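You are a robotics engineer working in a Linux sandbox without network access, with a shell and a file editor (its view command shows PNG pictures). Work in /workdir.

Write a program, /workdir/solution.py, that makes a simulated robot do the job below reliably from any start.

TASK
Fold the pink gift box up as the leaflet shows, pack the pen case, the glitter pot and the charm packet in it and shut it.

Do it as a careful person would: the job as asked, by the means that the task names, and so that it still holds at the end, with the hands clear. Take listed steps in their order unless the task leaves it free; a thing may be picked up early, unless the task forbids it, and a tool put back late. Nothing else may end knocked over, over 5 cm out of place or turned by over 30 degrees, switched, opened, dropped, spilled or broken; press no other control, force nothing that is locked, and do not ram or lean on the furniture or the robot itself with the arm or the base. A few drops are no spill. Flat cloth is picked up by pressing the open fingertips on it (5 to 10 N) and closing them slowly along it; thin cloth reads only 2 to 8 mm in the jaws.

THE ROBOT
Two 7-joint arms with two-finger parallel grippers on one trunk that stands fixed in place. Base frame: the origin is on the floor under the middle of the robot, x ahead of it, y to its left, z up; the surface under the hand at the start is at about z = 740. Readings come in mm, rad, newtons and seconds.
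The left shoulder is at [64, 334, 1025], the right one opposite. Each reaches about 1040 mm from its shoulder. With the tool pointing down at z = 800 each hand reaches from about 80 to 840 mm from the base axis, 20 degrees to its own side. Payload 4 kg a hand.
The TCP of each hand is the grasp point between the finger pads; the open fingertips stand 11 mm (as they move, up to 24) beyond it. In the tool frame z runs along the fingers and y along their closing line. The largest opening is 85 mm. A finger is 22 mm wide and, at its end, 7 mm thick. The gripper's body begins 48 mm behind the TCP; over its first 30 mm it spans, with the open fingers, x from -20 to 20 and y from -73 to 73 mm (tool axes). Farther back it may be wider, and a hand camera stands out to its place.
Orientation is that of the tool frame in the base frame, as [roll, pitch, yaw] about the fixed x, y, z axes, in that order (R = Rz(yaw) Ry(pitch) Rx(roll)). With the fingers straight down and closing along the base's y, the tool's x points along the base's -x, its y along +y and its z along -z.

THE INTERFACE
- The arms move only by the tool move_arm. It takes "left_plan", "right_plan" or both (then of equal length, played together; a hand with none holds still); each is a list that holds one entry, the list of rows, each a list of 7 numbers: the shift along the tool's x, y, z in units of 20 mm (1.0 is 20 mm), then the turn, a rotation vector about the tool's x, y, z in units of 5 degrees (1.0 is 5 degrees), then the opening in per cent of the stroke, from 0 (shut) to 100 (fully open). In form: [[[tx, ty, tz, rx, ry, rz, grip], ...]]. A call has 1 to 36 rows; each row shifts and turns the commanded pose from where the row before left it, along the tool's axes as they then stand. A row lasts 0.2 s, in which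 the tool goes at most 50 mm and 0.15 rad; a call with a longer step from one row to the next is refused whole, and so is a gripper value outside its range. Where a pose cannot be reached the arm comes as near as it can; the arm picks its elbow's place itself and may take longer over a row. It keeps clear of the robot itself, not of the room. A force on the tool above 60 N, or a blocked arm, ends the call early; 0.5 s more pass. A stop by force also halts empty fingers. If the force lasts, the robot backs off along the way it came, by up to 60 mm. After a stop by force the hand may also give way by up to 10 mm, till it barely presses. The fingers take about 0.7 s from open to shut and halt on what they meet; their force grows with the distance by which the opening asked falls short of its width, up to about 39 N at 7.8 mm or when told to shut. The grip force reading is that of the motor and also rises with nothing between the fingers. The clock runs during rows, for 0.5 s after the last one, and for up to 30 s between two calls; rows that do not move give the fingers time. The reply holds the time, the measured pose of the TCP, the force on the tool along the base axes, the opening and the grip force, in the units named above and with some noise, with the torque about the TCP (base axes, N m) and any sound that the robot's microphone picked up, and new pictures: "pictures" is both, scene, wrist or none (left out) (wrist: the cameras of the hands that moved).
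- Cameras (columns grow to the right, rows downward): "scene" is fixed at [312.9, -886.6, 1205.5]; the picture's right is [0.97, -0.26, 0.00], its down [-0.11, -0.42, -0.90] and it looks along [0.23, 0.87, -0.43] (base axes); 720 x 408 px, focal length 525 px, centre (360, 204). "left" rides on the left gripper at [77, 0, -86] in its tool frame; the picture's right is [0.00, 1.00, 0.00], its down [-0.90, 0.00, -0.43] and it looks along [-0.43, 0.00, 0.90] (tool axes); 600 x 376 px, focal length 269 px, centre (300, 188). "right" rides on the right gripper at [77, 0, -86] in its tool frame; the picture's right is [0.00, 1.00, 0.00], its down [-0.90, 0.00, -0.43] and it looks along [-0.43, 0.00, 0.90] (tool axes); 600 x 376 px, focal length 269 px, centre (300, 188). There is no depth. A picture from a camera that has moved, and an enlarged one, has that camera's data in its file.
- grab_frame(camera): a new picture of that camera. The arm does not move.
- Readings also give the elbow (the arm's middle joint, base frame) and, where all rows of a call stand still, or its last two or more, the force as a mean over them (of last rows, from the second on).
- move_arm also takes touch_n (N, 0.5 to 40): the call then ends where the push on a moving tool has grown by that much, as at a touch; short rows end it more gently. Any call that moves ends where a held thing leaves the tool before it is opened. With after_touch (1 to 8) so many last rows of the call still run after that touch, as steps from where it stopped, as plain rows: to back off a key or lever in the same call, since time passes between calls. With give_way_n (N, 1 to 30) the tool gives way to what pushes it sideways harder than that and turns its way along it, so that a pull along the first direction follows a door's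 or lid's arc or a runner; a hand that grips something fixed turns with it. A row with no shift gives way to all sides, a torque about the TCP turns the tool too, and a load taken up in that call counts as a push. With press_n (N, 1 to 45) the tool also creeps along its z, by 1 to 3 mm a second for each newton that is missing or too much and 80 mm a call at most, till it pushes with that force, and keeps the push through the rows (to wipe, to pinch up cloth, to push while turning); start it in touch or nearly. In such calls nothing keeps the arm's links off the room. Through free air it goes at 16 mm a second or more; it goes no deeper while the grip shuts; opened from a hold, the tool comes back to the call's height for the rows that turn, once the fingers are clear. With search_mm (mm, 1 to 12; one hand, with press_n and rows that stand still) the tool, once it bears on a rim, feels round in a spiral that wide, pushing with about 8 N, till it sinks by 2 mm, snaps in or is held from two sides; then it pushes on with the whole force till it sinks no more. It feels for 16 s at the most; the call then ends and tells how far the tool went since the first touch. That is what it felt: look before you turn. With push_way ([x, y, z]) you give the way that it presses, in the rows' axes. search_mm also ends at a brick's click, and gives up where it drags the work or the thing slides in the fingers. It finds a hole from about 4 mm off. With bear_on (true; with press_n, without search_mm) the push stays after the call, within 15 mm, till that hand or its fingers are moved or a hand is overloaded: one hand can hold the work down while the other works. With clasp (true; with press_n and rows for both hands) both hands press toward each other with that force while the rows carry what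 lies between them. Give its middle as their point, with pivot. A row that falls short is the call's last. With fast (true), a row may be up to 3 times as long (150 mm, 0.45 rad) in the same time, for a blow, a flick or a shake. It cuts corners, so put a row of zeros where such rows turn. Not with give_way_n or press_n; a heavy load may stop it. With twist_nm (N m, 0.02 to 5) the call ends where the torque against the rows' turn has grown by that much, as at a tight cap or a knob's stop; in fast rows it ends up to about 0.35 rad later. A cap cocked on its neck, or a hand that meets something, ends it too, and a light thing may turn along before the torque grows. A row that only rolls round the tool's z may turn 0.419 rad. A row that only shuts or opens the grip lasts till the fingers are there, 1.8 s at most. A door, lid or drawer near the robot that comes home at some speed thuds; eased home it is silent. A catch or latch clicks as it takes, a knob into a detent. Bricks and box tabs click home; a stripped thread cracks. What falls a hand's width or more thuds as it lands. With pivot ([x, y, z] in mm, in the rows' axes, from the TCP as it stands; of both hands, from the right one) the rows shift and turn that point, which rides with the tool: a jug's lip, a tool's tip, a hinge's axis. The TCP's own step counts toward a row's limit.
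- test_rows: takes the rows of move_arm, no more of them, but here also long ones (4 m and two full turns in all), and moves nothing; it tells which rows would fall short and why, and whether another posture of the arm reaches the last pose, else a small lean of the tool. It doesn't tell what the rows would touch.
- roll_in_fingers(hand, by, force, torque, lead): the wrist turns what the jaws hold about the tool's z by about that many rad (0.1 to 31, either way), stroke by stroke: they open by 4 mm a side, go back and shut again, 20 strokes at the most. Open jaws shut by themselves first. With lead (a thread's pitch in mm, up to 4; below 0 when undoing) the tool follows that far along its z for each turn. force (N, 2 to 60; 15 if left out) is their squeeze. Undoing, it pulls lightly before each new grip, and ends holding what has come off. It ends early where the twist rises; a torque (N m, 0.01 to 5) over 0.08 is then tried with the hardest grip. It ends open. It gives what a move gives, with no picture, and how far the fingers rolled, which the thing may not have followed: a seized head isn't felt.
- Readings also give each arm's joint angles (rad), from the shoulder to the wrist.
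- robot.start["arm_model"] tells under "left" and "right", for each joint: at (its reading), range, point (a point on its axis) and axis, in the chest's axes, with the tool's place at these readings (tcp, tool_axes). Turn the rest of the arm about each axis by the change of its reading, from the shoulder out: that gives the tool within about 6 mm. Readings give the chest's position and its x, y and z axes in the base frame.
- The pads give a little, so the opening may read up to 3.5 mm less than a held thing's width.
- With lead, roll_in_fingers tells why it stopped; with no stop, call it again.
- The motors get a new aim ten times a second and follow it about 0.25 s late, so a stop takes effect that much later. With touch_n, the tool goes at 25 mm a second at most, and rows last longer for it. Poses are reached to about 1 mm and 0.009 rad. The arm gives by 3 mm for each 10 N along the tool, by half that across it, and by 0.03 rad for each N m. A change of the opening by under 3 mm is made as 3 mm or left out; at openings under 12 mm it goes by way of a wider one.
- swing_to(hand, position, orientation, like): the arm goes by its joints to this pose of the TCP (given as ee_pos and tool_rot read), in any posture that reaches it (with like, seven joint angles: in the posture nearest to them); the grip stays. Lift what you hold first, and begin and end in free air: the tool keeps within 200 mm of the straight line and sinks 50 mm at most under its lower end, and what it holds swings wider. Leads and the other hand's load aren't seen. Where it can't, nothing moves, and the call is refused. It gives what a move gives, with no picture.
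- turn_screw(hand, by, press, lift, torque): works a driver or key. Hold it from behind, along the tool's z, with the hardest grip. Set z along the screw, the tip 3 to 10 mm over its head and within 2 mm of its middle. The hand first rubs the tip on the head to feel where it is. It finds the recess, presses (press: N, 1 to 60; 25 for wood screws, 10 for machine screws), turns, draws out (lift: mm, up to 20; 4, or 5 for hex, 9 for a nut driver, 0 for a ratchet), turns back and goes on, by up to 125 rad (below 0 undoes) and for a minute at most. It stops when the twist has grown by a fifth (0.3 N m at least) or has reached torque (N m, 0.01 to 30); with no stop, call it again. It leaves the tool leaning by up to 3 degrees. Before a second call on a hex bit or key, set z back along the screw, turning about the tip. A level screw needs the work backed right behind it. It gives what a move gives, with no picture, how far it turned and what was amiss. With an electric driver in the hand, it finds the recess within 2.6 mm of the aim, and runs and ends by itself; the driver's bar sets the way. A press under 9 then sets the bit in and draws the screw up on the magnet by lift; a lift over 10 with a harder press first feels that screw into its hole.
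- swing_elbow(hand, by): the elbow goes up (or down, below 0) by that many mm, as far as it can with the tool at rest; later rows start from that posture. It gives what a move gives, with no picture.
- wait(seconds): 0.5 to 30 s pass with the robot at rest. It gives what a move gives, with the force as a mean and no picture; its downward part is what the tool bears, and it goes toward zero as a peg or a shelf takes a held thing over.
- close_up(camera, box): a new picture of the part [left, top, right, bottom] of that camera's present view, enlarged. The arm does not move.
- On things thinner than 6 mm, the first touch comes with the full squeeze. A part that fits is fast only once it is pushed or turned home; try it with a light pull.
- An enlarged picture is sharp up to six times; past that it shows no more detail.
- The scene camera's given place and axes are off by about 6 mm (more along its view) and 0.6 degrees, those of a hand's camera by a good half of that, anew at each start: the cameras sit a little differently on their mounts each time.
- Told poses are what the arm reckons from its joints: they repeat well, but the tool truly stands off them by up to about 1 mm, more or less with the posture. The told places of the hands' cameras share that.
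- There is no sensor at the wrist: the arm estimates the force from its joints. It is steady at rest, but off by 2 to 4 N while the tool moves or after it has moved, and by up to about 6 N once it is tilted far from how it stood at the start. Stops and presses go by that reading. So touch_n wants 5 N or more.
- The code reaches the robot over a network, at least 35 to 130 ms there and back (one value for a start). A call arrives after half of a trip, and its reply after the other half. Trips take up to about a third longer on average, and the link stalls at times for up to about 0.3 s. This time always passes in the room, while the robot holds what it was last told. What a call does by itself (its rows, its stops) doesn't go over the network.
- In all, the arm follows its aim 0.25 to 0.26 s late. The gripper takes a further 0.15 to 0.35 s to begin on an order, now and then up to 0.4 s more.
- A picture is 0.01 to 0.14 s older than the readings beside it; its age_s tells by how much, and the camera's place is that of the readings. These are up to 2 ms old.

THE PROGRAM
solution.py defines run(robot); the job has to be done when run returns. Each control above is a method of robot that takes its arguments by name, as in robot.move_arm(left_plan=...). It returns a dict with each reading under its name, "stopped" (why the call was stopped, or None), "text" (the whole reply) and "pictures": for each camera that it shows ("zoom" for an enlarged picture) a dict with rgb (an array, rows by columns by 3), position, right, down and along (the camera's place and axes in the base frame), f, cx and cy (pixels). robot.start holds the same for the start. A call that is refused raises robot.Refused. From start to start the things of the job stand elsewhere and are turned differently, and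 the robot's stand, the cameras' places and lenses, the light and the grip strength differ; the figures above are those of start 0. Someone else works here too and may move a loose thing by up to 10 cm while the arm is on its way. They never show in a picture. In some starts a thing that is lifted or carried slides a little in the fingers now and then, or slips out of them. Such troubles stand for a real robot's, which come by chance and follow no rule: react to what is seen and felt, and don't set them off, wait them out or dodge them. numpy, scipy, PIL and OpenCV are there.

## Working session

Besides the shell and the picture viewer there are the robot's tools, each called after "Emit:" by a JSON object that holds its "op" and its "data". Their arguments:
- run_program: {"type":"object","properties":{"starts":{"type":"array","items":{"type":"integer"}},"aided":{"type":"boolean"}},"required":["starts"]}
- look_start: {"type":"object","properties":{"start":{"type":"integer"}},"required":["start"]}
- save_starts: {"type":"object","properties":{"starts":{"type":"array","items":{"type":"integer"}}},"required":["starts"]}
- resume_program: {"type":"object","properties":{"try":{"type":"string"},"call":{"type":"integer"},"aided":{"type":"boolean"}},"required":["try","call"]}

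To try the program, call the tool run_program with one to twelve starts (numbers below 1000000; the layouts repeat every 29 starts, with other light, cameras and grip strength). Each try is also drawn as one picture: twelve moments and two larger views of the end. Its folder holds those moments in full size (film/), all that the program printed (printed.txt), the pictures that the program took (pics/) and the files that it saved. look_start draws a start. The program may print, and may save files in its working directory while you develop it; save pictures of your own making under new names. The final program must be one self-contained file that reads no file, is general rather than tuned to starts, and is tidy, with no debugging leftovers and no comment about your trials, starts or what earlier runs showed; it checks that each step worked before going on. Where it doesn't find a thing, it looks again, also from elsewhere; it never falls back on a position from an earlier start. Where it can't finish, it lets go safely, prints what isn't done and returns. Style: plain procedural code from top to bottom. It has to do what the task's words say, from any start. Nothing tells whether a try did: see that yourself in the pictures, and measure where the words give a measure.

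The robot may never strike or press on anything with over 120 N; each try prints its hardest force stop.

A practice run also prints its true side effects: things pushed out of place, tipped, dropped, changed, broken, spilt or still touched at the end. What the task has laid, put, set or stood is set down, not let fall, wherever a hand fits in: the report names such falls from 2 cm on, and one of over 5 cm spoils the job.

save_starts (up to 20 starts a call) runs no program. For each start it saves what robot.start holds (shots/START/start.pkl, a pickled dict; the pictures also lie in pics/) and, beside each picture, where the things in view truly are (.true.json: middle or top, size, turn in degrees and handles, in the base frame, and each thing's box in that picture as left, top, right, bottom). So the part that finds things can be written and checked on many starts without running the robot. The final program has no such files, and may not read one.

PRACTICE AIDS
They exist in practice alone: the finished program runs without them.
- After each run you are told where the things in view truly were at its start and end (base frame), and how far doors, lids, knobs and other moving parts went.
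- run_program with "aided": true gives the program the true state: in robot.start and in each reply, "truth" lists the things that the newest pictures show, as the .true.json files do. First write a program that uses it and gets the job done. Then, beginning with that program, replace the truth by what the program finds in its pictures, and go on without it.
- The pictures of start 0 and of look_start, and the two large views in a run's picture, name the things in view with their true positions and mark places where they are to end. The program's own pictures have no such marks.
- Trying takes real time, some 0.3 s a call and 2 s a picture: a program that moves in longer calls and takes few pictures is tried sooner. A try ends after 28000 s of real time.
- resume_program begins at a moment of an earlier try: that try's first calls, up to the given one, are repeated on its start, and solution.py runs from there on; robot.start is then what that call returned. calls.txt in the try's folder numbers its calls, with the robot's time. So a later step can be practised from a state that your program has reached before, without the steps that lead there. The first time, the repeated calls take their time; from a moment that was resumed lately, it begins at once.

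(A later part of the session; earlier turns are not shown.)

Emit:
{"op": "run_program", "data": {"starts": [286,287,288,289,313,314,261,262,263,264,267,270]}}

```text
start 286: the program ran to its end; ended at 1070 s after 449 calls; force stops 0; side effects: none; picture: runs/086_start286/film.png
truly, at the start (base frame, mm): pink gift box middle [461.0, 40.0, 741.0], turned -106.0 degrees; pen case middle [417.0, 382.0, 749.0], turned -99.0 degrees; pink gift box inside top [463.0, 40.0, 743.0], turned -106.0 degrees; glitter pot middle [381.0, -184.0, 750.0], turned -90.0 degrees; charm packet middle [492.0, -218.0, 749.0], turned -113.0 degrees; pink gift box right back ear middle [526.0, -98.0, 741.0], turned to 0.0 degrees (shut 90.0, open 0.0); pink gift box right lid wing middle [624.0, -116.0, 741.0], turned to 0.0 degrees (shut 90.0, open 0.0); pink gift box left side middle [493.0, 151.0, 741.0], turned to 0.0 degrees (shut 90.0, open 0.0); pink gift box right side middle [429.0, -71.0, 741.0], turned to 0.0 degrees (shut 90.0, open 0.0); pink gift box left back ear middle [589.0, 124.0, 741.0], turned to 0.0 degrees (shut 90.0, open 0.0); pink gift box left front ear middle [394.0, 179.0, 741.0], turned to -0.0 degrees (shut 90.0, open 0.0); pink gift box back wall middle [558.0, 12.0, 741.0], turned to -0.0 degrees (shut 90.0, open 0.0); pink gift box lid middle [650.0, -14.0, 741.0], turned to 0.0 degrees (shut 90.0, open 0.0); pink gift box front wall middle [364.0, 68.0, 741.0], turned to -0.0 degrees (shut 90.0, open 0.0); pink gift box right front ear middle [331.0, -43.0, 741.0], turned to -0.0 degrees (shut 90.0, open 0.0); pink gift box left lid wing middle [682.0, 87.0, 741.0], turned to 0.0 degrees (shut 90.0, open 0.0)
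truly, at the end (base frame, mm): pink gift box left lid wing middle [411.0, 126.0, 769.0], turned to 94.1 degrees (shut 90.0, open 0.0); pink gift box right lid wing middle [411.0, -45.0, 769.0], turned to 95.2 degrees (shut 90.0, open 0.0); pink gift box left side middle [407.0, 131.0, 766.0], turned to 91.4 degrees (shut 90.0, open 0.0); pink gift box right side middle [406.0, -51.0, 766.0], turned to 91.4 degrees (shut 90.0, open 0.0); pink gift box lid middle [413.0, 40.0, 787.0], turned to 94.4 degrees (shut 90.0, open 0.0); pink gift box wall top middle [333.0, 40.0, 789.0], turned to 91.3 degrees (shut 90.0, open 0.0); pink gift box lid flap middle [341.0, 40.0, 765.0], turned to 85.3 degrees (shut 90.0, open 0.0); pink gift box inner wall middle [337.0, 40.0, 766.0], turned to 87.9 degrees (shut 90.0, open 0.0); pink gift box back wall middle [484.0, 40.0, 766.0], turned to 87.6 degrees (shut 90.0, open 0.0); pink gift box front wall middle [330.0, 40.0, 766.0], turned to 89.4 degrees (shut 90.0, open 0.0)
truly, parts that move: pink gift box right back ear turns from 90 (shut) to 0 (open) degrees: 0 at the start, -78.1 to 157.8 on the way, 90.4 at the end; pink gift box right lid wing turns from 90 (shut) to 0 (open) degrees: 0 at the start, 0 to 159.9 on the way, 95.2 at the end; pink gift box left side turns from 90 (shut) to 0 (open) degrees: 0 at the start, -0.1 to 161 on the way, 91.4 at the end; pink gift box right side turns from 90 (shut) to 0 (open) degrees: 0 at the start, -0.1 to 160.7 on the way, 91.4 at the end; pink gift box left back ear turns from 90 (shut) to 0 (open) degrees: 0 at the start, -78.9 to 156.3 on the way, 90.4 at the end; pink gift box left front ear turns from 90 (shut) to 0 (open) degrees: -0 at the start, -78.9 to 158.8 on the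 way, 89.6 at the end; pink gift box back wall turns from 90 (shut) to 0 (open) degrees: -0 at the start, -0.8 to 91.1 on the way, 87.6 at the end; pink gift box lid turns from 90 (shut) to 0 (open) degrees: 0 at the start, -0.2 to 94.4 on the way, 94.4 at the end

start 287: the program ran to its end; ended at 1082 s after 439 calls; force stops 0; side effects: none; picture: runs/086_start287/film.png
truly, at the start (base frame, mm): pink gift box middle [472.0, -41.0, 741.0], turned -55.0 degrees; pen case middle [362.0, 217.0, 749.0], turned 146.0 degrees; pink gift box inside top [473.0, -40.0, 743.0], turned -55.0 degrees; glitter pot middle [408.0, -363.0, 750.0], turned -104.0 degrees; charm packet middle [485.0, -337.0, 749.0], turned -106.0 degrees; pink gift box left back ear middle [489.0, 111.0, 741.0], turned to 0.0 degrees (shut 90.0, open 0.0); pink gift box back wall middle [555.0, 16.0, 741.0], turned to -0.0 degrees (shut 90.0, open 0.0); pink gift box left lid wing middle [576.0, 159.0, 741.0], turned to 0.0 degrees (shut 90.0, open 0.0); pink gift box lid middle [633.0, 71.0, 741.0], turned to 0.0 degrees (shut 90.0, open 0.0); pink gift box left side middle [406.0, 54.0, 741.0], turned to 0.0 degrees (shut 90.0, open 0.0); pink gift box right back ear middle [620.0, -79.0, 741.0], turned to 0.0 degrees (shut 90.0, open 0.0); pink gift box lid flap middle [708.0, 123.0, 741.0], turned to 0.0 degrees (shut 90.0, open 0.0); pink gift box right front ear middle [453.0, -194.0, 741.0], turned to -0.0 degrees (shut 90.0, open 0.0); pink gift box right lid wing middle [696.0, -14.0, 741.0], turned to 0.0 degrees (shut 90.0, open 0.0); pink gift box right side middle [538.0, -136.0, 741.0], turned to 0.0 degrees (shut 90.0, open 0.0); pink gift box front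 wall middle [389.0, -98.0, 741.0], turned to -0.0 degrees (shut 90.0, open 0.0)
truly, at the end (base frame, mm): pink gift box right lid wing middle [410.0, -138.0, 769.0], turned to 93.8 degrees (shut 90.0, open 0.0); pink gift box left lid wing middle [411.0, 33.0, 769.0], turned to 94.7 degrees (shut 90.0, open 0.0); pink gift box right side middle [405.0, -143.0, 766.0], turned to 91.4 degrees (shut 90.0, open 0.0); pink gift box left side middle [406.0, 39.0, 766.0], turned to 90.7 degrees (shut 90.0, open 0.0); pink gift box lid middle [413.0, -52.0, 787.0], turned to 94.3 degrees (shut 90.0, open 0.0); pink gift box wall top middle [332.0, -52.0, 789.0], turned to 91.9 degrees (shut 90.0, open 0.0); pink gift box lid flap middle [341.0, -52.0, 765.0], turned to 85.4 degrees (shut 90.0, open 0.0); pink gift box inner wall middle [336.0, -52.0, 766.0], turned to 87.3 degrees (shut 90.0, open 0.0); pink gift box back wall middle [483.0, -53.0, 766.0], turned to 87.6 degrees (shut 90.0, open 0.0); pink gift box front wall middle [329.0, -52.0, 766.0], turned to 89.4 degrees (shut 90.0, open 0.0)
truly, parts that move: pink gift box left back ear turns from 90 (shut) to 0 (open) degrees: 0 at the start, -77.6 to 158 on the way, 90.4 at the end; pink gift box back wall turns from 90 (shut) to 0 (open) degrees: -0 at the start, -0.2 to 91.3 on the way, 87.6 at the end; pink gift box left lid wing turns from 90 (shut) to 0 (open) degrees: 0 at the start, 0 to 158.9 on the way, 94.7 at the end; pink gift box lid turns from 90 (shut) to 0 (open) degrees: 0 at the start, -0.2 to 94.3 on the way, 94.3 at the end; pink gift box left side turns from 90 (shut) to 0 (open) degrees: 0 at the start, -0.2 to 160.5 on the way, 90.7 at the end; pink gift box right back ear turns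 from 90 (shut) to 0 (open) degrees: 0 at the start, -78.2 to 160.6 on the way, 91 at the end; pink gift box lid flap turns from 90 (shut) to 0 (open) degrees: 0 at the start, 0 to 105.3 on the way, 85.4 at the end; pink gift box right front ear turns from 90 (shut) to 0 (open) degrees: -0 at the start, -78.2 to 161.4 on the way, 89.6 at the end

start 288: the program ran to its end; ended at 1093 s after 456 calls; force stops 0; side effects: none; picture: runs/086_start288/film.png
truly, at the start (base frame, mm): pink gift box middle [431.0, -145.0, 741.0], turned -74.0 degrees; pen case middle [498.0, 182.0, 749.0], turned -65.0 degrees; pink gift box inside top [432.0, -145.0, 743.0], turned -74.0 degrees; glitter pot middle [393.0, -379.0, 750.0], turned -84.0 degrees; charm packet middle [486.0, -408.0, 749.0], turned -55.0 degrees; pink gift box left side middle [400.0, -34.0, 741.0], turned to 0.0 degrees (shut 90.0, open 0.0); pink gift box left front ear middle [301.0, -61.0, 741.0], turned to -0.0 degrees (shut 90.0, open 0.0); pink gift box left back ear middle [496.0, -7.0, 741.0], turned to 0.0 degrees (shut 90.0, open 0.0); pink gift box right front ear middle [363.0, -284.0, 741.0], turned to -0.0 degrees (shut 90.0, open 0.0); pink gift box right side middle [461.0, -257.0, 741.0], turned to 0.0 degrees (shut 90.0, open 0.0); pink gift box front wall middle [333.0, -172.0, 741.0], turned to -0.0 degrees (shut 90.0, open 0.0); pink gift box wall top middle [307.0, -180.0, 741.0], turned to -0.0 degrees (shut 90.0, open 0.0); pink gift box back wall middle [528.0, -118.0, 741.0], turned to -0.0 degrees (shut 90.0, open 0.0); pink gift box inner wall middle [281.0, -187.0, 741.0], turned to 0.0 degrees (shut 90.0, open 0.0); pink gift box right back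 ear middle [558.0, -230.0, 741.0], turned to 0.0 degrees (shut 90.0, open 0.0); pink gift box left lid wing middle [594.0, 9.0, 741.0], turned to 0.0 degrees (shut 90.0, open 0.0)
truly, at the end (base frame, mm): pink gift box right lid wing middle [410.0, -195.0, 769.0], turned to 94.9 degrees (shut 90.0, open 0.0); pink gift box left lid wing middle [410.0, -24.0, 769.0], turned to 94.4 degrees (shut 90.0, open 0.0); pink gift box right side middle [406.0, -201.0, 766.0], turned to 90.7 degrees (shut 90.0, open 0.0); pink gift box left side middle [405.0, -18.0, 766.0], turned to 90.8 degrees (shut 90.0, open 0.0); pink gift box lid middle [413.0, -110.0, 787.0], turned to 94.2 degrees (shut 90.0, open 0.0); pink gift box wall top middle [332.0, -110.0, 790.0], turned to 90.1 degrees (shut 90.0, open 0.0); pink gift box inner wall middle [336.0, -110.0, 766.0], turned to 89.0 degrees (shut 90.0, open 0.0); pink gift box front wall middle [329.0, -110.0, 766.0], turned to 89.4 degrees (shut 90.0, open 0.0); pink gift box back wall middle [483.0, -109.0, 766.0], turned to 87.6 degrees (shut 90.0, open 0.0)
truly, parts that move: pink gift box left side turns from 90 (shut) to 0 (open) degrees: 0 at the start, -0.2 to 160.6 on the way, 90.8 at the end; pink gift box left front ear turns from 90 (shut) to 0 (open) degrees: -0 at the start, -78.1 to 159.9 on the way, 89.6 at the end; pink gift box left back ear turns from 90 (shut) to 0 (open) degrees: 0 at the start, -78 to 159 on the way, 91.1 at the end; pink gift box right front ear turns from 90 (shut) to 0 (open) degrees: -0 at the start, -78.8 to 160.3 on the way, 89.6 at the end; pink gift box right side turns from 90 (shut) to 0 (open) degrees: 0 at the start, -0.1 to 161 on the way, 90.7 at the end; pink gift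 box front wall turns from 90 (shut) to 0 (open) degrees: -0 at the start, -0 to 90.8 on the way, 89.4 at the end; pink gift box wall top turns from 90 (shut) to 0 (open) degrees: -0 at the start, -0 to 97.8 on the way, 90.1 at the end; pink gift box back wall turns from 90 (shut) to 0 (open) degrees: -0 at the start, -0.2 to 91 on the way, 87.6 at the end

start 289: the program ran to its end; ended at 1079 s after 466 calls; force stops 0; side effects: none; picture: runs/086_start289/film.png
truly, at the start (base frame, mm): pink gift box middle [441.0, -55.0, 741.0], turned -78.0 degrees; pen case middle [526.0, 281.0, 749.0], turned -88.0 degrees; pink gift box inside top [442.0, -55.0, 743.0], turned -78.0 degrees; glitter pot middle [380.0, -278.0, 750.0], turned -102.0 degrees; charm packet middle [518.0, -308.0, 749.0], turned -83.0 degrees; pink gift box left back ear middle [514.0, 79.0, 741.0], turned to 0.0 degrees (shut 90.0, open 0.0); pink gift box left lid wing middle [613.0, 90.0, 741.0], turned to 0.0 degrees (shut 90.0, open 0.0); pink gift box left side middle [416.0, 58.0, 741.0], turned to 0.0 degrees (shut 90.0, open 0.0); pink gift box back wall middle [539.0, -34.0, 741.0], turned to -0.0 degrees (shut 90.0, open 0.0); pink gift box lid middle [633.0, -14.0, 741.0], turned to 0.0 degrees (shut 90.0, open 0.0); pink gift box left front ear middle [316.0, 36.0, 741.0], turned to -0.0 degrees (shut 90.0, open 0.0); pink gift box right side middle [465.0, -168.0, 741.0], turned to 0.0 degrees (shut 90.0, open 0.0); pink gift box lid flap middle [722.0, 5.0, 741.0], turned to 0.0 degrees (shut 90.0, open 0.0); pink gift box right front ear middle [365.0, -190.0, 741.0], turned to -0.0 degrees (shut 90.0, open 0.0); pink gift box right back ear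 middle [563.0, -147.0, 741.0], turned to 0.0 degrees (shut 90.0, open 0.0); folded purple t-shirt middle [780.0, -480.0, 771.0], turned -89.0 degrees
truly, at the end (base frame, mm): pink gift box right lid wing middle [410.0, -141.0, 769.0], turned to 94.8 degrees (shut 90.0, open 0.0); pink gift box left lid wing middle [412.0, 31.0, 769.0], turned to 93.8 degrees (shut 90.0, open 0.0); pink gift box right side middle [405.0, -146.0, 766.0], turned to 91.4 degrees (shut 90.0, open 0.0); pink gift box left side middle [408.0, 36.0, 766.0], turned to 91.4 degrees (shut 90.0, open 0.0); pink gift box lid middle [414.0, -55.0, 787.0], turned to 94.4 degrees (shut 90.0, open 0.0); pink gift box wall top middle [333.0, -54.0, 789.0], turned to 91.7 degrees (shut 90.0, open 0.0); pink gift box lid flap middle [341.0, -54.0, 765.0], turned to 85.3 degrees (shut 90.0, open 0.0); pink gift box inner wall middle [337.0, -54.0, 766.0], turned to 87.4 degrees (shut 90.0, open 0.0); pink gift box back wall middle [484.0, -56.0, 766.0], turned to 87.6 degrees (shut 90.0, open 0.0); pink gift box front wall middle [330.0, -54.0, 766.0], turned to 89.4 degrees (shut 90.0, open 0.0)
truly, parts that move: pink gift box left back ear turns from 90 (shut) to 0 (open) degrees: 0 at the start, -77.8 to 157.8 on the way, 91.1 at the end; pink gift box left lid wing turns from 90 (shut) to 0 (open) degrees: 0 at the start, 0 to 157.3 on the way, 93.8 at the end; pink gift box left side turns from 90 (shut) to 0 (open) degrees: 0 at the start, -0.1 to 160.6 on the way, 91.4 at the end; pink gift box back wall turns from 90 (shut) to 0 (open) degrees: -0 at the start, -0.2 to 91.3 on the way, 87.6 at the end; pink gift box lid turns from 90 (shut) to 0 (open) degrees: 0 at the start, -0.2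 to 94.4 on the way, 94.4 at the end; pink gift box left front ear turns from 90 (shut) to 0 (open) degrees: -0 at the start, -77.8 to 161.2 on the way, 89.6 at the end; pink gift box right side turns from 90 (shut) to 0 (open) degrees: 0 at the start, -0.1 to 161 on the way, 91.4 at the end; pink gift box lid flap turns from 90 (shut) to 0 (open) degrees: 0 at the start, 0 to 104.7 on the way, 85.3 at the end
pack the pen case: the pen case is not in the fingers

start 313: the program ran to its end; ended at 1038 s after 436 calls; force stops 0; side effects: none; picture: runs/086_start313/film.png
truly, at the start (base frame, mm): pink gift box middle [407.0, -58.0, 741.0], turned -82.0 degrees; pen case middle [443.0, 245.0, 749.0], turned 55.0 degrees; pink gift box inside top [409.0, -58.0, 743.0], turned -82.0 degrees; glitter pot middle [329.0, -331.0, 750.0], turned -86.0 degrees; charm packet middle [461.0, -360.0, 749.0], turned -76.0 degrees; pink gift box left back ear middle [490.0, 71.0, 741.0], turned to 0.0 degrees (shut 90.0, open 0.0); pink gift box left side middle [391.0, 57.0, 741.0], turned to 0.0 degrees (shut 90.0, open 0.0); pink gift box back wall middle [507.0, -44.0, 741.0], turned to -0.0 degrees (shut 90.0, open 0.0); pink gift box left lid wing middle [589.0, 75.0, 741.0], turned to 0.0 degrees (shut 90.0, open 0.0); pink gift box lid middle [601.0, -30.0, 741.0], turned to 0.0 degrees (shut 90.0, open 0.0); pink gift box left front ear middle [289.0, 42.0, 741.0], turned to -0.0 degrees (shut 90.0, open 0.0); pink gift box front wall middle [307.0, -72.0, 741.0], turned to -0.0 degrees (shut 90.0, open 0.0); pink gift box right back ear middle [523.0, -158.0, 741.0], turned to 0.0 degrees (shut 90.0, open 0.0); pink gift box wall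 top middle [280.0, -76.0, 741.0], turned to -0.0 degrees (shut 90.0, open 0.0); pink gift box right side middle [424.0, -172.0, 741.0], turned to 0.0 degrees (shut 90.0, open 0.0); pink gift box right lid wing middle [619.0, -134.0, 741.0], turned to 0.0 degrees (shut 90.0, open 0.0)
truly, at the end (base frame, mm): pink gift box right lid wing middle [387.0, -145.0, 769.0], turned to 93.4 degrees (shut 90.0, open 0.0); pink gift box left lid wing middle [389.0, 27.0, 769.0], turned to 93.6 degrees (shut 90.0, open 0.0); pink gift box right side middle [383.0, -150.0, 766.0], turned to 91.3 degrees (shut 90.0, open 0.0); pink gift box left side middle [384.0, 32.0, 766.0], turned to 91.2 degrees (shut 90.0, open 0.0); pink gift box lid middle [390.0, -59.0, 787.0], turned to 94.4 degrees (shut 90.0, open 0.0); pink gift box wall top middle [310.0, -58.0, 789.0], turned to 91.4 degrees (shut 90.0, open 0.0); pink gift box lid flap middle [318.0, -59.0, 765.0], turned to 85.3 degrees (shut 90.0, open 0.0); pink gift box inner wall middle [314.0, -58.0, 766.0], turned to 87.8 degrees (shut 90.0, open 0.0); pink gift box back wall middle [461.0, -60.0, 766.0], turned to 87.6 degrees (shut 90.0, open 0.0); pink gift box front wall middle [307.0, -58.0, 766.0], turned to 89.4 degrees (shut 90.0, open 0.0)
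truly, parts that move: pink gift box left back ear turns from 90 (shut) to 0 (open) degrees: 0 at the start, -78.4 to 157.9 on the way, 90.8 at the end; pink gift box left side turns from 90 (shut) to 0 (open) degrees: 0 at the start, -0.1 to 160.8 on the way, 91.2 at the end; pink gift box back wall turns from 90 (shut) to 0 (open) degrees: -0 at the start, -0.2 to 91.3 on the way, 87.6 at the end; pink gift box left lid wing turns from 90 (shut) to 0 (open) degrees: 0 at the start, 0 to 157 on the way, 93.6 at the end; pink gift box lid turns from 90 (shut) to 0 (open) degrees: 0 at the start, -0.2 to 94.4 on the way, 94.4 at the end; pink gift box left front ear turns from 90 (shut) to 0 (open) degrees: -0 at the start, -78.5 to 161.9 on the way, 89.6 at the end; pink gift box front wall turns from 90 (shut) to 0 (open) degrees: -0 at the start, -0 to 91.3 on the way, 89.4 at the end; pink gift box right back ear turns from 90 (shut) to 0 (open) degrees: 0 at the start, -78.8 to 159.2 on the way, 90.9 at the end

start 314: the program ran to its end; ended at 1103 s after 463 calls; force stops 0; side effects: none; picture: runs/086_start314/film.png
truly, at the start (base frame, mm): pink gift box middle [394.0, 9.0, 741.0], turned -68.0 degrees; pen case middle [389.0, 341.0, 749.0], turned 55.0 degrees; pink gift box inside top [395.0, 10.0, 743.0], turned -68.0 degrees; glitter pot middle [332.0, -256.0, 750.0], turned -87.0 degrees; charm packet middle [449.0, -253.0, 749.0], turned -96.0 degrees; pink gift box left lid wing middle [539.0, 181.0, 741.0], turned to 0.0 degrees (shut 90.0, open 0.0); pink gift box right side middle [436.0, -98.0, 741.0], turned to 0.0 degrees (shut 90.0, open 0.0); pink gift box left back ear middle [444.0, 154.0, 741.0], turned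 to 0.0 degrees (shut 90.0, open 0.0); pink gift box right front ear middle [341.0, -136.0, 741.0], turned to -0.0 degrees (shut 90.0, open 0.0); pink gift box right back ear middle [529.0, -61.0, 741.0], turned to 0.0 degrees (shut 90.0, open 0.0); pink gift box lid middle [576.0, 82.0, 741.0], turned to 0.0 degrees (shut 90.0, open 0.0); pink gift box back wall middle [487.0, 47.0, 741.0], turned to -0.0 degrees (shut 90.0, open 0.0); pink gift box left side middle [351.0, 117.0, 741.0], turned to 0.0 degrees (shut 90.0, open 0.0); pink gift box lid flap middle [660.0, 116.0, 741.0], turned to 0.0 degrees (shut 90.0, open 0.0); folded purple t-shirt middle [730.0, -430.0, 771.0], turned -89.0 degrees; pink gift box right lid wing middle [618.0, -14.0, 741.0], turned to 0.0 degrees (shut 90.0, open 0.0)
truly, at the end (base frame, mm): pink gift box left lid wing middle [370.0, 95.0, 769.0], turned to 93.0 degrees (shut 90.0, open 0.0); pink gift box right lid wing middle [370.0, -77.0, 769.0], turned to 94.4 degrees (shut 90.0, open 0.0); pink gift box left side middle [365.0, 100.0, 766.0], turned to 91.3 degrees (shut 90.0, open 0.0); pink gift box right side middle [366.0, -82.0, 766.0], turned to 91.1 degrees (shut 90.0, open 0.0); pink gift box lid middle [373.0, 9.0, 787.0], turned to 94.1 degrees (shut 90.0, open 0.0); pink gift box wall top middle [292.0, 9.0, 789.0], turned to 92.1 degrees (shut 90.0, open 0.0); pink gift box lid flap middle [300.0, 9.0, 766.0], turned to 85.6 degrees (shut 90.0, open 0.0); pink gift box inner wall middle [296.0, 9.0, 766.0], turned to 87.1 degrees (shut 90.0, open 0.0); pink gift box front wall middle [289.0, 9.0, 766.0], turned to 89.4 degrees (shut 90.0, open 0.0); pink gift box back wall middle [443.0, 9.0, 766.0], turned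 to 87.6 degrees (shut 90.0, open 0.0)
truly, parts that move: pink gift box left lid wing turns from 90 (shut) to 0 (open) degrees: 0 at the start, 0 to 156 on the way, 93 at the end; pink gift box right side turns from 90 (shut) to 0 (open) degrees: 0 at the start, -0.2 to 160.9 on the way, 91.1 at the end; pink gift box left back ear turns from 90 (shut) to 0 (open) degrees: 0 at the start, -78.8 to 158.6 on the way, 90.9 at the end; pink gift box right front ear turns from 90 (shut) to 0 (open) degrees: -0 at the start, -78.9 to 158.7 on the way, 89.6 at the end; pink gift box right back ear turns from 90 (shut) to 0 (open) degrees: 0 at the start, -78.8 to 157 on the way, 90.7 at the end; pink gift box lid turns from 90 (shut) to 0 (open) degrees: 0 at the start, -0.2 to 94.1 on the way, 94.1 at the end; pink gift box back wall turns from 90 (shut) to 0 (open) degrees: -0 at the start, -0.5 to 91.3 on the way, 87.6 at the end; pink gift box left side turns from 90 (shut) to 0 (open) degrees: 0 at the start, -0.2 to 160.9 on the way, 91.3 at the end
pack the charm packet: the charm packet is not in the fingers

start 261: the program ran to its end; ended at 1097 s after 455 calls; force stops 0; side effects: none; picture: runs/086_start261/film.png
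truly, at the start (base frame, mm): pink gift box middle [453.0, -145.0, 741.0], turned -104.0 degrees; pen case middle [521.0, 144.0, 749.0], turned -24.0 degrees; pink gift box inside top [455.0, -145.0, 743.0], turned -104.0 degrees; glitter pot middle [384.0, -390.0, 750.0], turned -68.0 degrees; charm packet middle [494.0, -411.0, 749.0], turned -113.0 degrees; pink gift box left front ear middle [382.0, -8.0, 741.0], turned to -0.0 degrees (shut 90.0, open 0.0); pink gift box left side middle [482.0, -33.0, 741.0], turned to 0.0 degrees (shut 90.0, open 0.0); pink gift box wall top middle [329.0, -113.0, 741.0], turned to -0.0 degrees (shut 90.0, open 0.0); pink gift box front wall middle [355.0, -120.0, 741.0], turned to -0.0 degrees (shut 90.0, open 0.0); pink gift box inner wall middle [303.0, -106.0, 741.0], turned to 0.0 degrees (shut 90.0, open 0.0); pink gift box right back ear middle [522.0, -282.0, 741.0], turned to 0.0 degrees (shut 90.0, open 0.0); pink gift box right lid wing middle [620.0, -296.0, 741.0], turned to 0.0 degrees (shut 90.0, open 0.0); folded purple t-shirt middle [780.0, -579.0, 771.0], turned -89.0 degrees; folded purple t-shirt middle [790.0, -575.0, 750.0], turned -91.0 degrees; pink gift box right side middle [424.0, -257.0, 741.0], turned to 0.0 degrees (shut 90.0, open 0.0); pink gift box left back ear middle [579.0, -58.0, 741.0], turned to 0.0 degrees (shut 90.0, open 0.0)
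truly, at the end (base frame, mm): pink gift box right lid wing middle [411.0, -196.0, 769.0], turned to 95.0 degrees (shut 90.0, open 0.0); pink gift box left lid wing middle [412.0, -24.0, 769.0], turned to 92.4 degrees (shut 90.0, open 0.0); pink gift box right side middle [406.0, -201.0, 766.0], turned to 91.3 degrees (shut 90.0, open 0.0); pink gift box left side middle [407.0, -19.0, 766.0], turned to 91.3 degrees (shut 90.0, open 0.0); pink gift box lid middle [414.0, -110.0, 787.0], turned to 94.3 degrees (shut 90.0, open 0.0); pink gift box wall top middle [333.0, -110.0, 790.0], turned to 90.1 degrees (shut 90.0, open 0.0); pink gift box inner wall middle [337.0, -110.0, 766.0], turned to 89.0 degrees (shut 90.0, open 0.0); pink gift box back wall middle [484.0, -111.0, 766.0], turned to 87.6 degrees (shut 90.0, open 0.0); pink gift box front wall middle [330.0, -110.0, 766.0], turned to 89.4 degrees (shut 90.0, open 0.0)
truly, parts that move: pink gift box left front ear turns from 90 (shut) to 0 (open) degrees: -0 at the start, -77.3 to 161.2 on the way, 89.6 at the end; pink gift box left side turns from 90 (shut) to 0 (open) degrees: 0 at the start, -0.1 to 160.4 on the way, 91.3 at the end; pink gift box wall top turns from 90 (shut) to 0 (open) degrees: -0 at the start, -0 to 97.9 on the way, 90.1 at the end; pink gift box front wall turns from 90 (shut) to 0 (open) degrees: -0 at the start, -0 to 90.9 on the way, 89.4 at the end; pink gift box inner wall turns from 90 (shut) to 0 (open) degrees: 0 at the start, -1.3 to 109.2 on the way, 89 at the end; pink gift box right back ear turns from 90 (shut) to 0 (open) degrees: 0 at the start, -78.9 to 157.6 on the way, 90.9 at the end; pink gift box right lid wing turns from 90 (shut) to 0 (open) degrees: 0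 at the start, 0 to 159.9 on the way, 95 at the end; pink gift box right side turns from 90 (shut) to 0 (open) degrees: 0 at the start, -0.1 to 161 on the way, 91.3 at the end

start 262: the program ran to its end; ended at 1108 s after 484 calls; force stops 0; side effects: none; picture: runs/086_start262/film.png
truly, at the start (base frame, mm): pink gift box middle [554.0, -119.0, 741.0], turned -126.0 degrees; pen case middle [566.0, 242.0, 749.0], turned 111.0 degrees; pink gift box inside top [556.0, -120.0, 743.0], turned -126.0 degrees; glitter pot middle [425.0, -336.0, 750.0], turned -88.0 degrees; charm packet middle [525.0, -341.0, 749.0], turned -82.0 degrees; pink gift box right back ear middle [568.0, -271.0, 741.0], turned to 0.0 degrees (shut 90.0, open 0.0); pink gift box left front ear middle [539.0, 35.0, 741.0], turned to -0.0 degrees (shut 90.0, open 0.0); pink gift box right side middle [487.0, -213.0, 741.0], turned to 0.0 degrees (shut 90.0, open 0.0); pink gift box right lid wing middle [655.0, -321.0, 741.0], turned to 0.0 degrees (shut 90.0, open 0.0); pink gift box inner wall middle [429.0, -28.0, 741.0], turned to 0.0 degrees (shut 90.0, open 0.0); pink gift box wall top middle [450.0, -44.0, 741.0], turned to -0.0 degrees (shut 90.0, open 0.0); pink gift box front wall middle [473.0, -60.0, 741.0], turned to -0.0 degrees (shut 90.0, open 0.0); pink gift box back wall middle [636.0, -178.0, 741.0], turned to -0.0 degrees (shut 90.0, open 0.0); pink gift box right front ear middle [404.0, -153.0, 741.0], turned to -0.0 degrees (shut 90.0, open 0.0); pink gift box left side middle [622.0, -25.0, 741.0], turned to 0.0 degrees (shut 90.0, open 0.0); pink gift box lid middle [714.0, -234.0, 741.0], turned to 0.0 degrees (shut 90.0, open 0.0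)
truly, at the end (base frame, mm): pink gift box left lid wing middle [411.0, -30.0, 769.0], turned to 94.2 degrees (shut 90.0, open 0.0); pink gift box right lid wing middle [411.0, -201.0, 769.0], turned to 94.9 degrees (shut 90.0, open 0.0); pink gift box left side middle [406.0, -24.0, 766.0], turned to 90.8 degrees (shut 90.0, open 0.0); pink gift box right side middle [407.0, -206.0, 766.0], turned to 91.3 degrees (shut 90.0, open 0.0); pink gift box lid middle [414.0, -115.0, 787.0], turned to 94.3 degrees (shut 90.0, open 0.0); pink gift box wall top middle [333.0, -116.0, 789.0], turned to 91.6 degrees (shut 90.0, open 0.0); pink gift box lid flap middle [341.0, -116.0, 765.0], turned to 85.4 degrees (shut 90.0, open 0.0); pink gift box inner wall middle [337.0, -116.0, 766.0], turned to 87.6 degrees (shut 90.0, open 0.0); pink gift box back wall middle [484.0, -115.0, 766.0], turned to 87.6 degrees (shut 90.0, open 0.0); pink gift box front wall middle [330.0, -116.0, 766.0], turned to 89.4 degrees (shut 90.0, open 0.0)
truly, parts that move: pink gift box right back ear turns from 90 (shut) to 0 (open) degrees: 0 at the start, -78.7 to 157.7 on the way, 91.1 at the end; pink gift box left front ear turns from 90 (shut) to 0 (open) degrees: -0 at the start, -76.5 to 160.6 on the way, 89.6 at the end; pink gift box right side turns from 90 (shut) to 0 (open) degrees: 0 at the start, -0.2 to 160.9 on the way, 91.3 at the end; pink gift box right lid wing turns from 90 (shut) to 0 (open) degrees: 0 at the start, 0 to 159.3 on the way, 94.9 at the end; pink gift box inner wall turns from 90 (shut) to 0 (open) degrees: 0 at the start, 0 to 109.2 on the way, 87.6 at the end; pink gift box wall top turns from 90 (shut) to 0 (open) degrees: -0 at the start, -0 to 96.9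 on the way, 91.6 at the end; pink gift box front wall turns from 90 (shut) to 0 (open) degrees: -0 at the start, -0 to 91 on the way, 89.4 at the end; pink gift box back wall turns from 90 (shut) to 0 (open) degrees: -0 at the start, -0.2 to 91.3 on the way, 87.6 at the end
pack the charm packet: not right yet

start 263: the program ran to its end; ended at 1119 s after 457 calls; force stops 0; side effects: none; picture: runs/086_start263/film.png
truly, at the start (base frame, mm): pink gift box middle [547.0, -167.0, 741.0], turned -60.0 degrees; pen case middle [506.0, 144.0, 749.0], turned -78.0 degrees; pink gift box inside top [548.0, -166.0, 743.0], turned -60.0 degrees; glitter pot middle [423.0, -399.0, 750.0], turned -92.0 degrees; charm packet middle [538.0, -404.0, 749.0], turned -88.0 degrees; pink gift box right front ear middle [516.0, -318.0, 741.0], turned to -0.0 degrees (shut 90.0, open 0.0); pink gift box left back ear middle [576.0, -16.0, 741.0], turned to 0.0 degrees (shut 90.0, open 0.0); pink gift box left side middle [489.0, -66.0, 741.0], turned to 0.0 degrees (shut 90.0, open 0.0); pink gift box left lid wing middle [667.0, 24.0, 741.0], turned to 0.0 degrees (shut 90.0, open 0.0); pink gift box inner wall middle [412.0, -244.0, 741.0], turned to 0.0 degrees (shut 90.0, open 0.0); pink gift box back wall middle [634.0, -116.0, 741.0], turned to -0.0 degrees (shut 90.0, open 0.0); pink gift box wall top middle [436.0, -231.0, 741.0], turned to -0.0 degrees (shut 90.0, open 0.0); pink gift box front wall middle [459.0, -217.0, 741.0], turned to -0.0 degrees (shut 90.0, open 0.0); pink gift box right side middle [605.0, -267.0, 741.0], turned to 0.0 degrees (shut 90.0, open 0.0); pink gift box left front ear middle [400.0, -118.0, 741.0],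 turned to -0.0 degrees (shut 90.0, open 0.0); pink gift box lid middle [717.0, -68.0, 741.0], turned to 0.0 degrees (shut 90.0, open 0.0)
truly, at the end (base frame, mm): pink gift box right lid wing middle [410.0, -197.0, 769.0], turned to 94.9 degrees (shut 90.0, open 0.0); pink gift box left lid wing middle [411.0, -25.0, 769.0], turned to 92.7 degrees (shut 90.0, open 0.0); pink gift box right side middle [405.0, -202.0, 766.0], turned to 91.2 degrees (shut 90.0, open 0.0); pink gift box left side middle [407.0, -20.0, 766.0], turned to 91.3 degrees (shut 90.0, open 0.0); pink gift box lid middle [413.0, -111.0, 787.0], turned to 94.3 degrees (shut 90.0, open 0.0); pink gift box wall top middle [333.0, -111.0, 790.0], turned to 88.0 degrees (shut 90.0, open 0.0); pink gift box lid flap middle [341.0, -111.0, 765.0], turned to 85.4 degrees (shut 90.0, open 0.0); pink gift box inner wall middle [336.0, -111.0, 766.0], turned to 91.2 degrees (shut 90.0, open 0.0); pink gift box back wall middle [484.0, -112.0, 766.0], turned to 87.6 degrees (shut 90.0, open 0.0); pink gift box front wall middle [329.0, -111.0, 766.0], turned to 89.4 degrees (shut 90.0, open 0.0)
truly, parts that move: pink gift box right front ear turns from 90 (shut) to 0 (open) degrees: -0 at the start, -78.3 to 160.2 on the way, 89.6 at the end; pink gift box left back ear turns from 90 (shut) to 0 (open) degrees: 0 at the start, -76.4 to 159.3 on the way, 91 at the end; pink gift box left side turns from 90 (shut) to 0 (open) degrees: 0 at the start, -0.2 to 160.1 on the way, 91.3 at the end; pink gift box left lid wing turns from 90 (shut) to 0 (open) degrees: 0 at the start, 0 to 155.6 on the way, 92.7 at the end; pink gift box inner wall turns from 90 (shut) to 0 (open) degrees: 0 at the start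, -1.5 to 110.7 on the way, 91.2 at the end; pink gift box back wall turns from 90 (shut) to 0 (open) degrees: -0 at the start, -0.2 to 91.3 on the way, 87.6 at the end; pink gift box wall top turns from 90 (shut) to 0 (open) degrees: -0 at the start, -0 to 97.9 on the way, 88 at the end; pink gift box front wall turns from 90 (shut) to 0 (open) degrees: -0 at the start, -0 to 90.7 on the way, 89.4 at the end

start 264: the program ran to its end; ended at 1082 s after 436 calls; force stops 0; side effects: none; picture: runs/086_start264/film.png
truly, at the start (base frame, mm): pink gift box middle [399.0, -90.0, 741.0], turned -84.0 degrees; pen case middle [470.0, 241.0, 749.0], turned 104.0 degrees; pink gift box inside top [401.0, -90.0, 743.0], turned -84.0 degrees; glitter pot middle [359.0, -302.0, 750.0], turned -95.0 degrees; charm packet middle [428.0, -294.0, 749.0], turned -98.0 degrees; pink gift box right side middle [412.0, -205.0, 741.0], turned to 0.0 degrees (shut 90.0, open 0.0); pink gift box right back ear middle [512.0, -194.0, 741.0], turned to 0.0 degrees (shut 90.0, open 0.0); pink gift box left back ear middle [486.0, 36.0, 741.0], turned to 0.0 degrees (shut 90.0, open 0.0); pink gift box left side middle [387.0, 25.0, 741.0], turned to 0.0 degrees (shut 90.0, open 0.0); pink gift box right front ear middle [310.0, -216.0, 741.0], turned to -0.0 degrees (shut 90.0, open 0.0); pink gift box left lid wing middle [586.0, 36.0, 741.0], turned to 0.0 degrees (shut 90.0, open 0.0); pink gift box right lid wing middle [609.0, -173.0, 741.0], turned to 0.0 degrees (shut 90.0, open 0.0); pink gift box back wall middle [500.0, -79.0, 741.0], turned to -0.0 degrees (shut 90.0, open 0.0); pink gift box left front ear middle [285.0, 14.0, 741.0],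 turned to -0.0 degrees (shut 90.0, open 0.0); pink gift box lid middle [594.0, -69.0, 741.0], turned to 0.0 degrees (shut 90.0, open 0.0); pink gift box front wall middle [299.0, -101.0, 741.0], turned to -0.0 degrees (shut 90.0, open 0.0)
truly, at the end (base frame, mm): pink gift box left lid wing middle [376.0, 16.0, 769.0], turned to 93.0 degrees (shut 90.0, open 0.0); pink gift box right lid wing middle [375.0, -155.0, 769.0], turned to 94.0 degrees (shut 90.0, open 0.0); pink gift box left side middle [372.0, 21.0, 766.0], turned to 91.4 degrees (shut 90.0, open 0.0); pink gift box right side middle [371.0, -161.0, 766.0], turned to 91.3 degrees (shut 90.0, open 0.0); pink gift box lid middle [378.0, -70.0, 788.0], turned to 93.9 degrees (shut 90.0, open 0.0); pink gift box wall top middle [298.0, -69.0, 789.0], turned to 91.9 degrees (shut 90.0, open 0.0); pink gift box lid flap middle [306.0, -69.0, 766.0], turned to 85.8 degrees (shut 90.0, open 0.0); pink gift box inner wall middle [302.0, -69.0, 766.0], turned to 87.3 degrees (shut 90.0, open 0.0); pink gift box back wall middle [449.0, -70.0, 766.0], turned to 87.5 degrees (shut 90.0, open 0.0); pink gift box front wall middle [294.0, -69.0, 766.0], turned to 89.4 degrees (shut 90.0, open 0.0)
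truly, parts that move: pink gift box right side turns from 90 (shut) to 0 (open) degrees: 0 at the start, -0.1 to 161 on the way, 91.3 at the end; pink gift box right back ear turns from 90 (shut) to 0 (open) degrees: 0 at the start, -78.9 to 158.5 on the way, 91 at the end; pink gift box left back ear turns from 90 (shut) to 0 (open) degrees: 0 at the start, -78.3 to 158.3 on the way, 91 at the end; pink gift box left side turns from 90 (shut) to 0 (open) degrees: 0 at the start, -0.1 to 160.7 on the way, 91.4 at the end; pink gift box right front ear turns from 90 (shut) to 0 (open) degrees: -0 at the start, -78.9 to 158.5 on the way, 89.6 at the end; pink gift box left lid wing turns from 90 (shut) to 0 (open) degrees: 0 at the start, 0 to 155.9 on the way, 93 at the end; pink gift box right lid wing turns from 90 (shut) to 0 (open) degrees: 0 at the start, 0 to 157.7 on the way, 94 at the end; pink gift box back wall turns from 90 (shut) to 0 (open) degrees: -0 at the start, -0.5 to 90.9 on the way, 87.5 at the end

start 267: the program ran to its end; ended at 1106 s after 460 calls; force stops 0; side effects: none; picture: runs/086_start267/film.png
truly, at the start (base frame, mm): pink gift box middle [594.0, 44.0, 741.0], turned -114.0 degrees; pen case middle [573.0, 338.0, 749.0], turned -44.0 degrees; pink gift box inside top [595.0, 43.0, 743.0], turned -114.0 degrees; glitter pot middle [467.0, -228.0, 750.0], turned -118.0 degrees; charm packet middle [594.0, -262.0, 749.0], turned -88.0 degrees; pink gift box left front ear middle [546.0, 191.0, 741.0], turned to -0.0 degrees (shut 90.0, open 0.0); pink gift box inner wall middle [451.0, 106.0, 741.0], turned to 0.0 degrees (shut 90.0, open 0.0); pink gift box wall top middle [476.0, 95.0, 741.0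], turned to -0.0 degrees (shut 90.0, open 0.0); pink gift box front wall middle [501.0, 84.0, 741.0], turned to -0.0 degrees (shut 90.0, open 0.0); pink gift box left side middle [640.0, 150.0, 741.0], turned to 0.0 degrees (shut 90.0, open 0.0); pink gift box right front ear middle [453.0, -21.0, 741.0], turned to -0.0 degrees (shut 90.0, open 0.0); pink gift box left back ear middle [732.0, 110.0, 741.0], turned to 0.0 degrees (shut 90.0, open 0.0); pink gift box right side middle [547.0, -62.0, 741.0], turned to 0.0 degrees (shut 90.0, open 0.0); pink gift box back wall middle [686.0, 4.0, 741.0], turned to -0.0 degrees (shut 90.0, open 0.0); pink gift box right back ear middle [639.0, -102.0, 741.0], turned to 0.0 degrees (shut 90.0, open 0.0); pink gift box left lid wing middle [818.0, 61.0, 741.0], turned to 0.0 degrees (shut 90.0, open 0.0)
truly, at the end (base frame, mm): pink gift box right lid wing middle [428.0, -41.0, 769.0], turned to 95.0 degrees (shut 90.0, open 0.0); pink gift box left lid wing middle [429.0, 130.0, 769.0], turned to 93.2 degrees (shut 90.0, open 0.0); pink gift box right side middle [424.0, -47.0, 766.0], turned to 91.2 degrees (shut 90.0, open 0.0); pink gift box left side middle [425.0, 135.0, 766.0], turned to 91.0 degrees (shut 90.0, open 0.0); pink gift box lid middle [431.0, 44.0, 788.0], turned to 94.0 degrees (shut 90.0, open 0.0); pink gift box wall top middle [351.0, 45.0, 790.0], turned to 90.1 degrees (shut 90.0, open 0.0); pink gift box lid flap middle [359.0, 45.0, 766.0], turned to 85.7 degrees (shut 90.0, open 0.0); pink gift box inner wall middle [355.0, 45.0, 766.0], turned to 89.0 degrees (shut 90.0, open 0.0); pink gift box back wall middle [502.0, 44.0, 766.0], turned to 87.6 degrees (shut 90.0, open 0.0); pink gift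 box front wall middle [348.0, 45.0, 766.0], turned to 89.4 degrees (shut 90.0, open 0.0)
truly, parts that move: pink gift box left front ear turns from 90 (shut) to 0 (open) degrees: -0 at the start, -77.3 to 159.2 on the way, 89.6 at the end; pink gift box inner wall turns from 90 (shut) to 0 (open) degrees: 0 at the start, 0 to 109.1 on the way, 89 at the end; pink gift box wall top turns from 90 (shut) to 0 (open) degrees: -0 at the start, -0 to 98 on the way, 90.1 at the end; pink gift box front wall turns from 90 (shut) to 0 (open) degrees: -0 at the start, -0 to 90.9 on the way, 89.4 at the end; pink gift box left side turns from 90 (shut) to 0 (open) degrees: 0 at the start, -0.1 to 160.4 on the way, 91 at the end; pink gift box right front ear turns from 90 (shut) to 0 (open) degrees: -0 at the start, -77.5 to 160.9 on the way, 89.6 at the end; pink gift box left back ear turns from 90 (shut) to 0 (open) degrees: 0 at the start, -77.2 to 158.9 on the way, 91 at the end; pink gift box right side turns from 90 (shut) to 0 (open) degrees: 0 at the start, -0.1 to 160.5 on the way, 91.2 at the end

start 270: the program ran to its end; ended at 1047 s after 443 calls; force stops 0; side effects: none; picture: runs/086_start270/film.png
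truly, at the start (base frame, mm): pink gift box middle [450.0, 100.0, 741.0], turned -54.0 degrees; pen case middle [421.0, 348.0, 749.0], turned -72.0 degrees; pink gift box inside top [452.0, 101.0, 743.0], turned -54.0 degrees; glitter pot middle [417.0, -193.0, 750.0], turned -94.0 degrees; charm packet middle [542.0, -189.0, 749.0], turned -79.0 degrees; pink gift box left back ear middle [465.0, 252.0, 741.0], turned to 0.0 degrees (shut 90.0, open 0.0); pink gift box left lid wing middle [551.0, 301.0, 741.0], turned to 0.0 degrees (shut 90.0, open 0.0); pink gift box back wall middle [532.0, 158.0, 741.0], turned to -0.0 degrees (shut 90.0, open 0.0); pink gift box left side middle [383.0, 194.0, 741.0], turned to 0.0 degrees (shut 90.0, open 0.0); pink gift box lid middle [610.0, 214.0, 741.0], turned to 0.0 degrees (shut 90.0, open 0.0); pink gift box right front ear middle [434.0, -54.0, 741.0], turned to -0.0 degrees (shut 90.0, open 0.0); pink gift box lid flap middle [684.0, 267.0, 741.0], turned to 0.0 degrees (shut 90.0, open 0.0); pink gift box left front ear middle [300.0, 134.0, 741.0], turned to -0.0 degrees (shut 90.0, open 0.0); pink gift box right side middle [518.0, 6.0, 741.0], turned to 0.0 degrees (shut 90.0, open 0.0); pink gift box right back ear middle [599.0, 64.0, 741.0], turned to 0.0 degrees (shut 90.0, open 0.0); pink gift box right lid wing middle [674.0, 130.0, 741.0], turned to 0.0 degrees (shut 90.0, open 0.0)
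truly, at the end (base frame, mm): pink gift box left lid wing middle [404.0, 186.0, 769.0], turned to 92.7 degrees (shut 90.0, open 0.0); pink gift box right lid wing middle [406.0, 14.0, 769.0], turned to 93.5 degrees (shut 90.0, open 0.0); pink gift box left side middle [399.0, 191.0, 766.0], turned to 90.9 degrees (shut 90.0, open 0.0); pink gift box right side middle [401.0, 9.0, 766.0], turned to 91.2 degrees (shut 90.0, open 0.0); pink gift box lid middle [407.0, 100.0, 787.0], turned to 94.2 degrees (shut 90.0, open 0.0); pink gift box wall top middle [327.0, 99.0, 789.0], turned to 92.3 degrees (shut 90.0, open 0.0); pink gift box lid flap middle [335.0, 99.0, 765.0], turned to 85.5 degrees (shut 90.0, open 0.0); pink gift box inner wall middle [331.0, 99.0, 766.0], turned to 86.8 degrees (shut 90.0, open 0.0); pink gift box back wall middle [478.0, 100.0, 766.0], turned to 87.6 degrees (shut 90.0, open 0.0); pink gift box front wall middle [323.0, 99.0, 766.0], turned to 89.4 degrees (shut 90.0, open 0.0)
truly, parts that move: pink gift box left back ear turns from 90 (shut) to 0 (open) degrees: 0 at the start, -78 to 159.9 on the way, 90.8 at the end; pink gift box left lid wing turns from 90 (shut) to 0 (open) degrees: 0 at the start, 0 to 155.6 on the way, 92.7 at the end; pink gift box back wall turns from 90 (shut) to 0 (open) degrees: -0 at the start, -0.6 to 90.7 on the way, 87.6 at the end; pink gift box left side turns from 90 (shut) to 0 (open) degrees: 0 at the start, -0.2 to 160.6 on the way, 90.9 at the end; pink gift box lid turns from 90 (shut) to 0 (open) degrees: 0 at the start, -0.3 to 94.2 on the way, 94.2 at the end; pink gift box right front ear turns from 90 (shut) to 0 (open) degrees: -0 at the start, -77.7 to 160.6 on the way, 89.6 at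 the end; pink gift box lid flap turns from 90 (shut) to 0 (open) degrees: 0 at the start, 0 to 107.8 on the way, 85.5 at the end; pink gift box left front ear turns from 90 (shut) to 0 (open) degrees: -0 at the start, -78 to 158.8 on the way, 89.6 at the end
```

```bash
cd /workdir; cat dev/endpics.py; python3 dev/endpics.py 086; cmp solution.py final_086.py && echo same; for s in 289 314 262; do echo == $s; cat runs/086_start$s/printed.txt; ls runs/086_start$s/pics/*.png | xargs -n1 basename | tail -34 | tr '\n' ' '; done
```

```text
import sys,glob,cv2,numpy as np,os
rows=[]
for d in sorted(glob.glob(f'/workdir/runs/{sys.argv[1]}_*')):
    f=sorted(glob.glob(d+'/pics/*.png'),key=lambda p:int(os.path.basename(p).split('_')[0]))
    ims=[cv2.resize(cv2.imread(p)[40:340,110:490],None,fx=.62,fy=.62,interpolation=cv2.INTER_AREA) for p in (f[-7],f[-1])]
    im=np.hstack(ims); cv2.putText(im,d.split('start')[-1],(4,16),0,.6,(0,255,255),2); rows.append(im)
while len(rows)%3: rows.append(rows[0]*0)
cv2.imwrite('/workdir/pics/a.png',np.vstack([np.hstack(rows[i:i+3]) for i in range(0,len(rows),3)]))
same
== 289
pack the pen case: the pen case is not in the fingers
370_right.png 375_left.png 376_right.png 385_left.png 386_right.png 390_left.png 392_left.png 409_left.png 410_right.png 413_left.png 414_right.png 418_left.png 420_left.png 427_right.png 433_left.png 435_left.png 436_right.png 441_right.png 443_right.png 450_left.png 456_right.png 458_right.png 459_left.png 463_right.png 465_right.png 472_left.png 477_right.png 479_right.png 480_left.png 491_right.png 517_left.png 518_right.png 519_left.png 521_right.png == 314
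pack the charm packet: the charm packet is not in the fingers
366_left.png 371_left.png 372_right.png 381_left.png 382_right.png 386_left.png 388_left.png 395_right.png 401_left.png 403_left.png 404_right.png 409_right.png 411_right.png 418_left.png 424_right.png 426_right.png 427_left.png 431_right.png 433_right.png 449_left.png 450_right.png 454_left.png 455_right.png 459_right.png 461_right.png 468_left.png 473_right.png 475_right.png 476_left.png 487_left.png 513_left.png 514_right.png 515_left.png 516_right.png == 262
pack the charm packet: not right yet
404_left.png 406_left.png 408_left.png 410_left.png 417_right.png 423_left.png 425_left.png 426_right.png 431_right.png 433_right.png 440_left.png 446_right.png 448_right.png 449_left.png 453_right.png 455_right.png 461_left.png 462_right.png 464_right.png 465_left.png 475_right.png 477_right.png 478_left.png 483_right.png 485_right.png 492_left.png 497_right.png 499_right.png 500_left.png 511_right.png 537_left.png 538_right.png 539_left.png 540_right.png 
```

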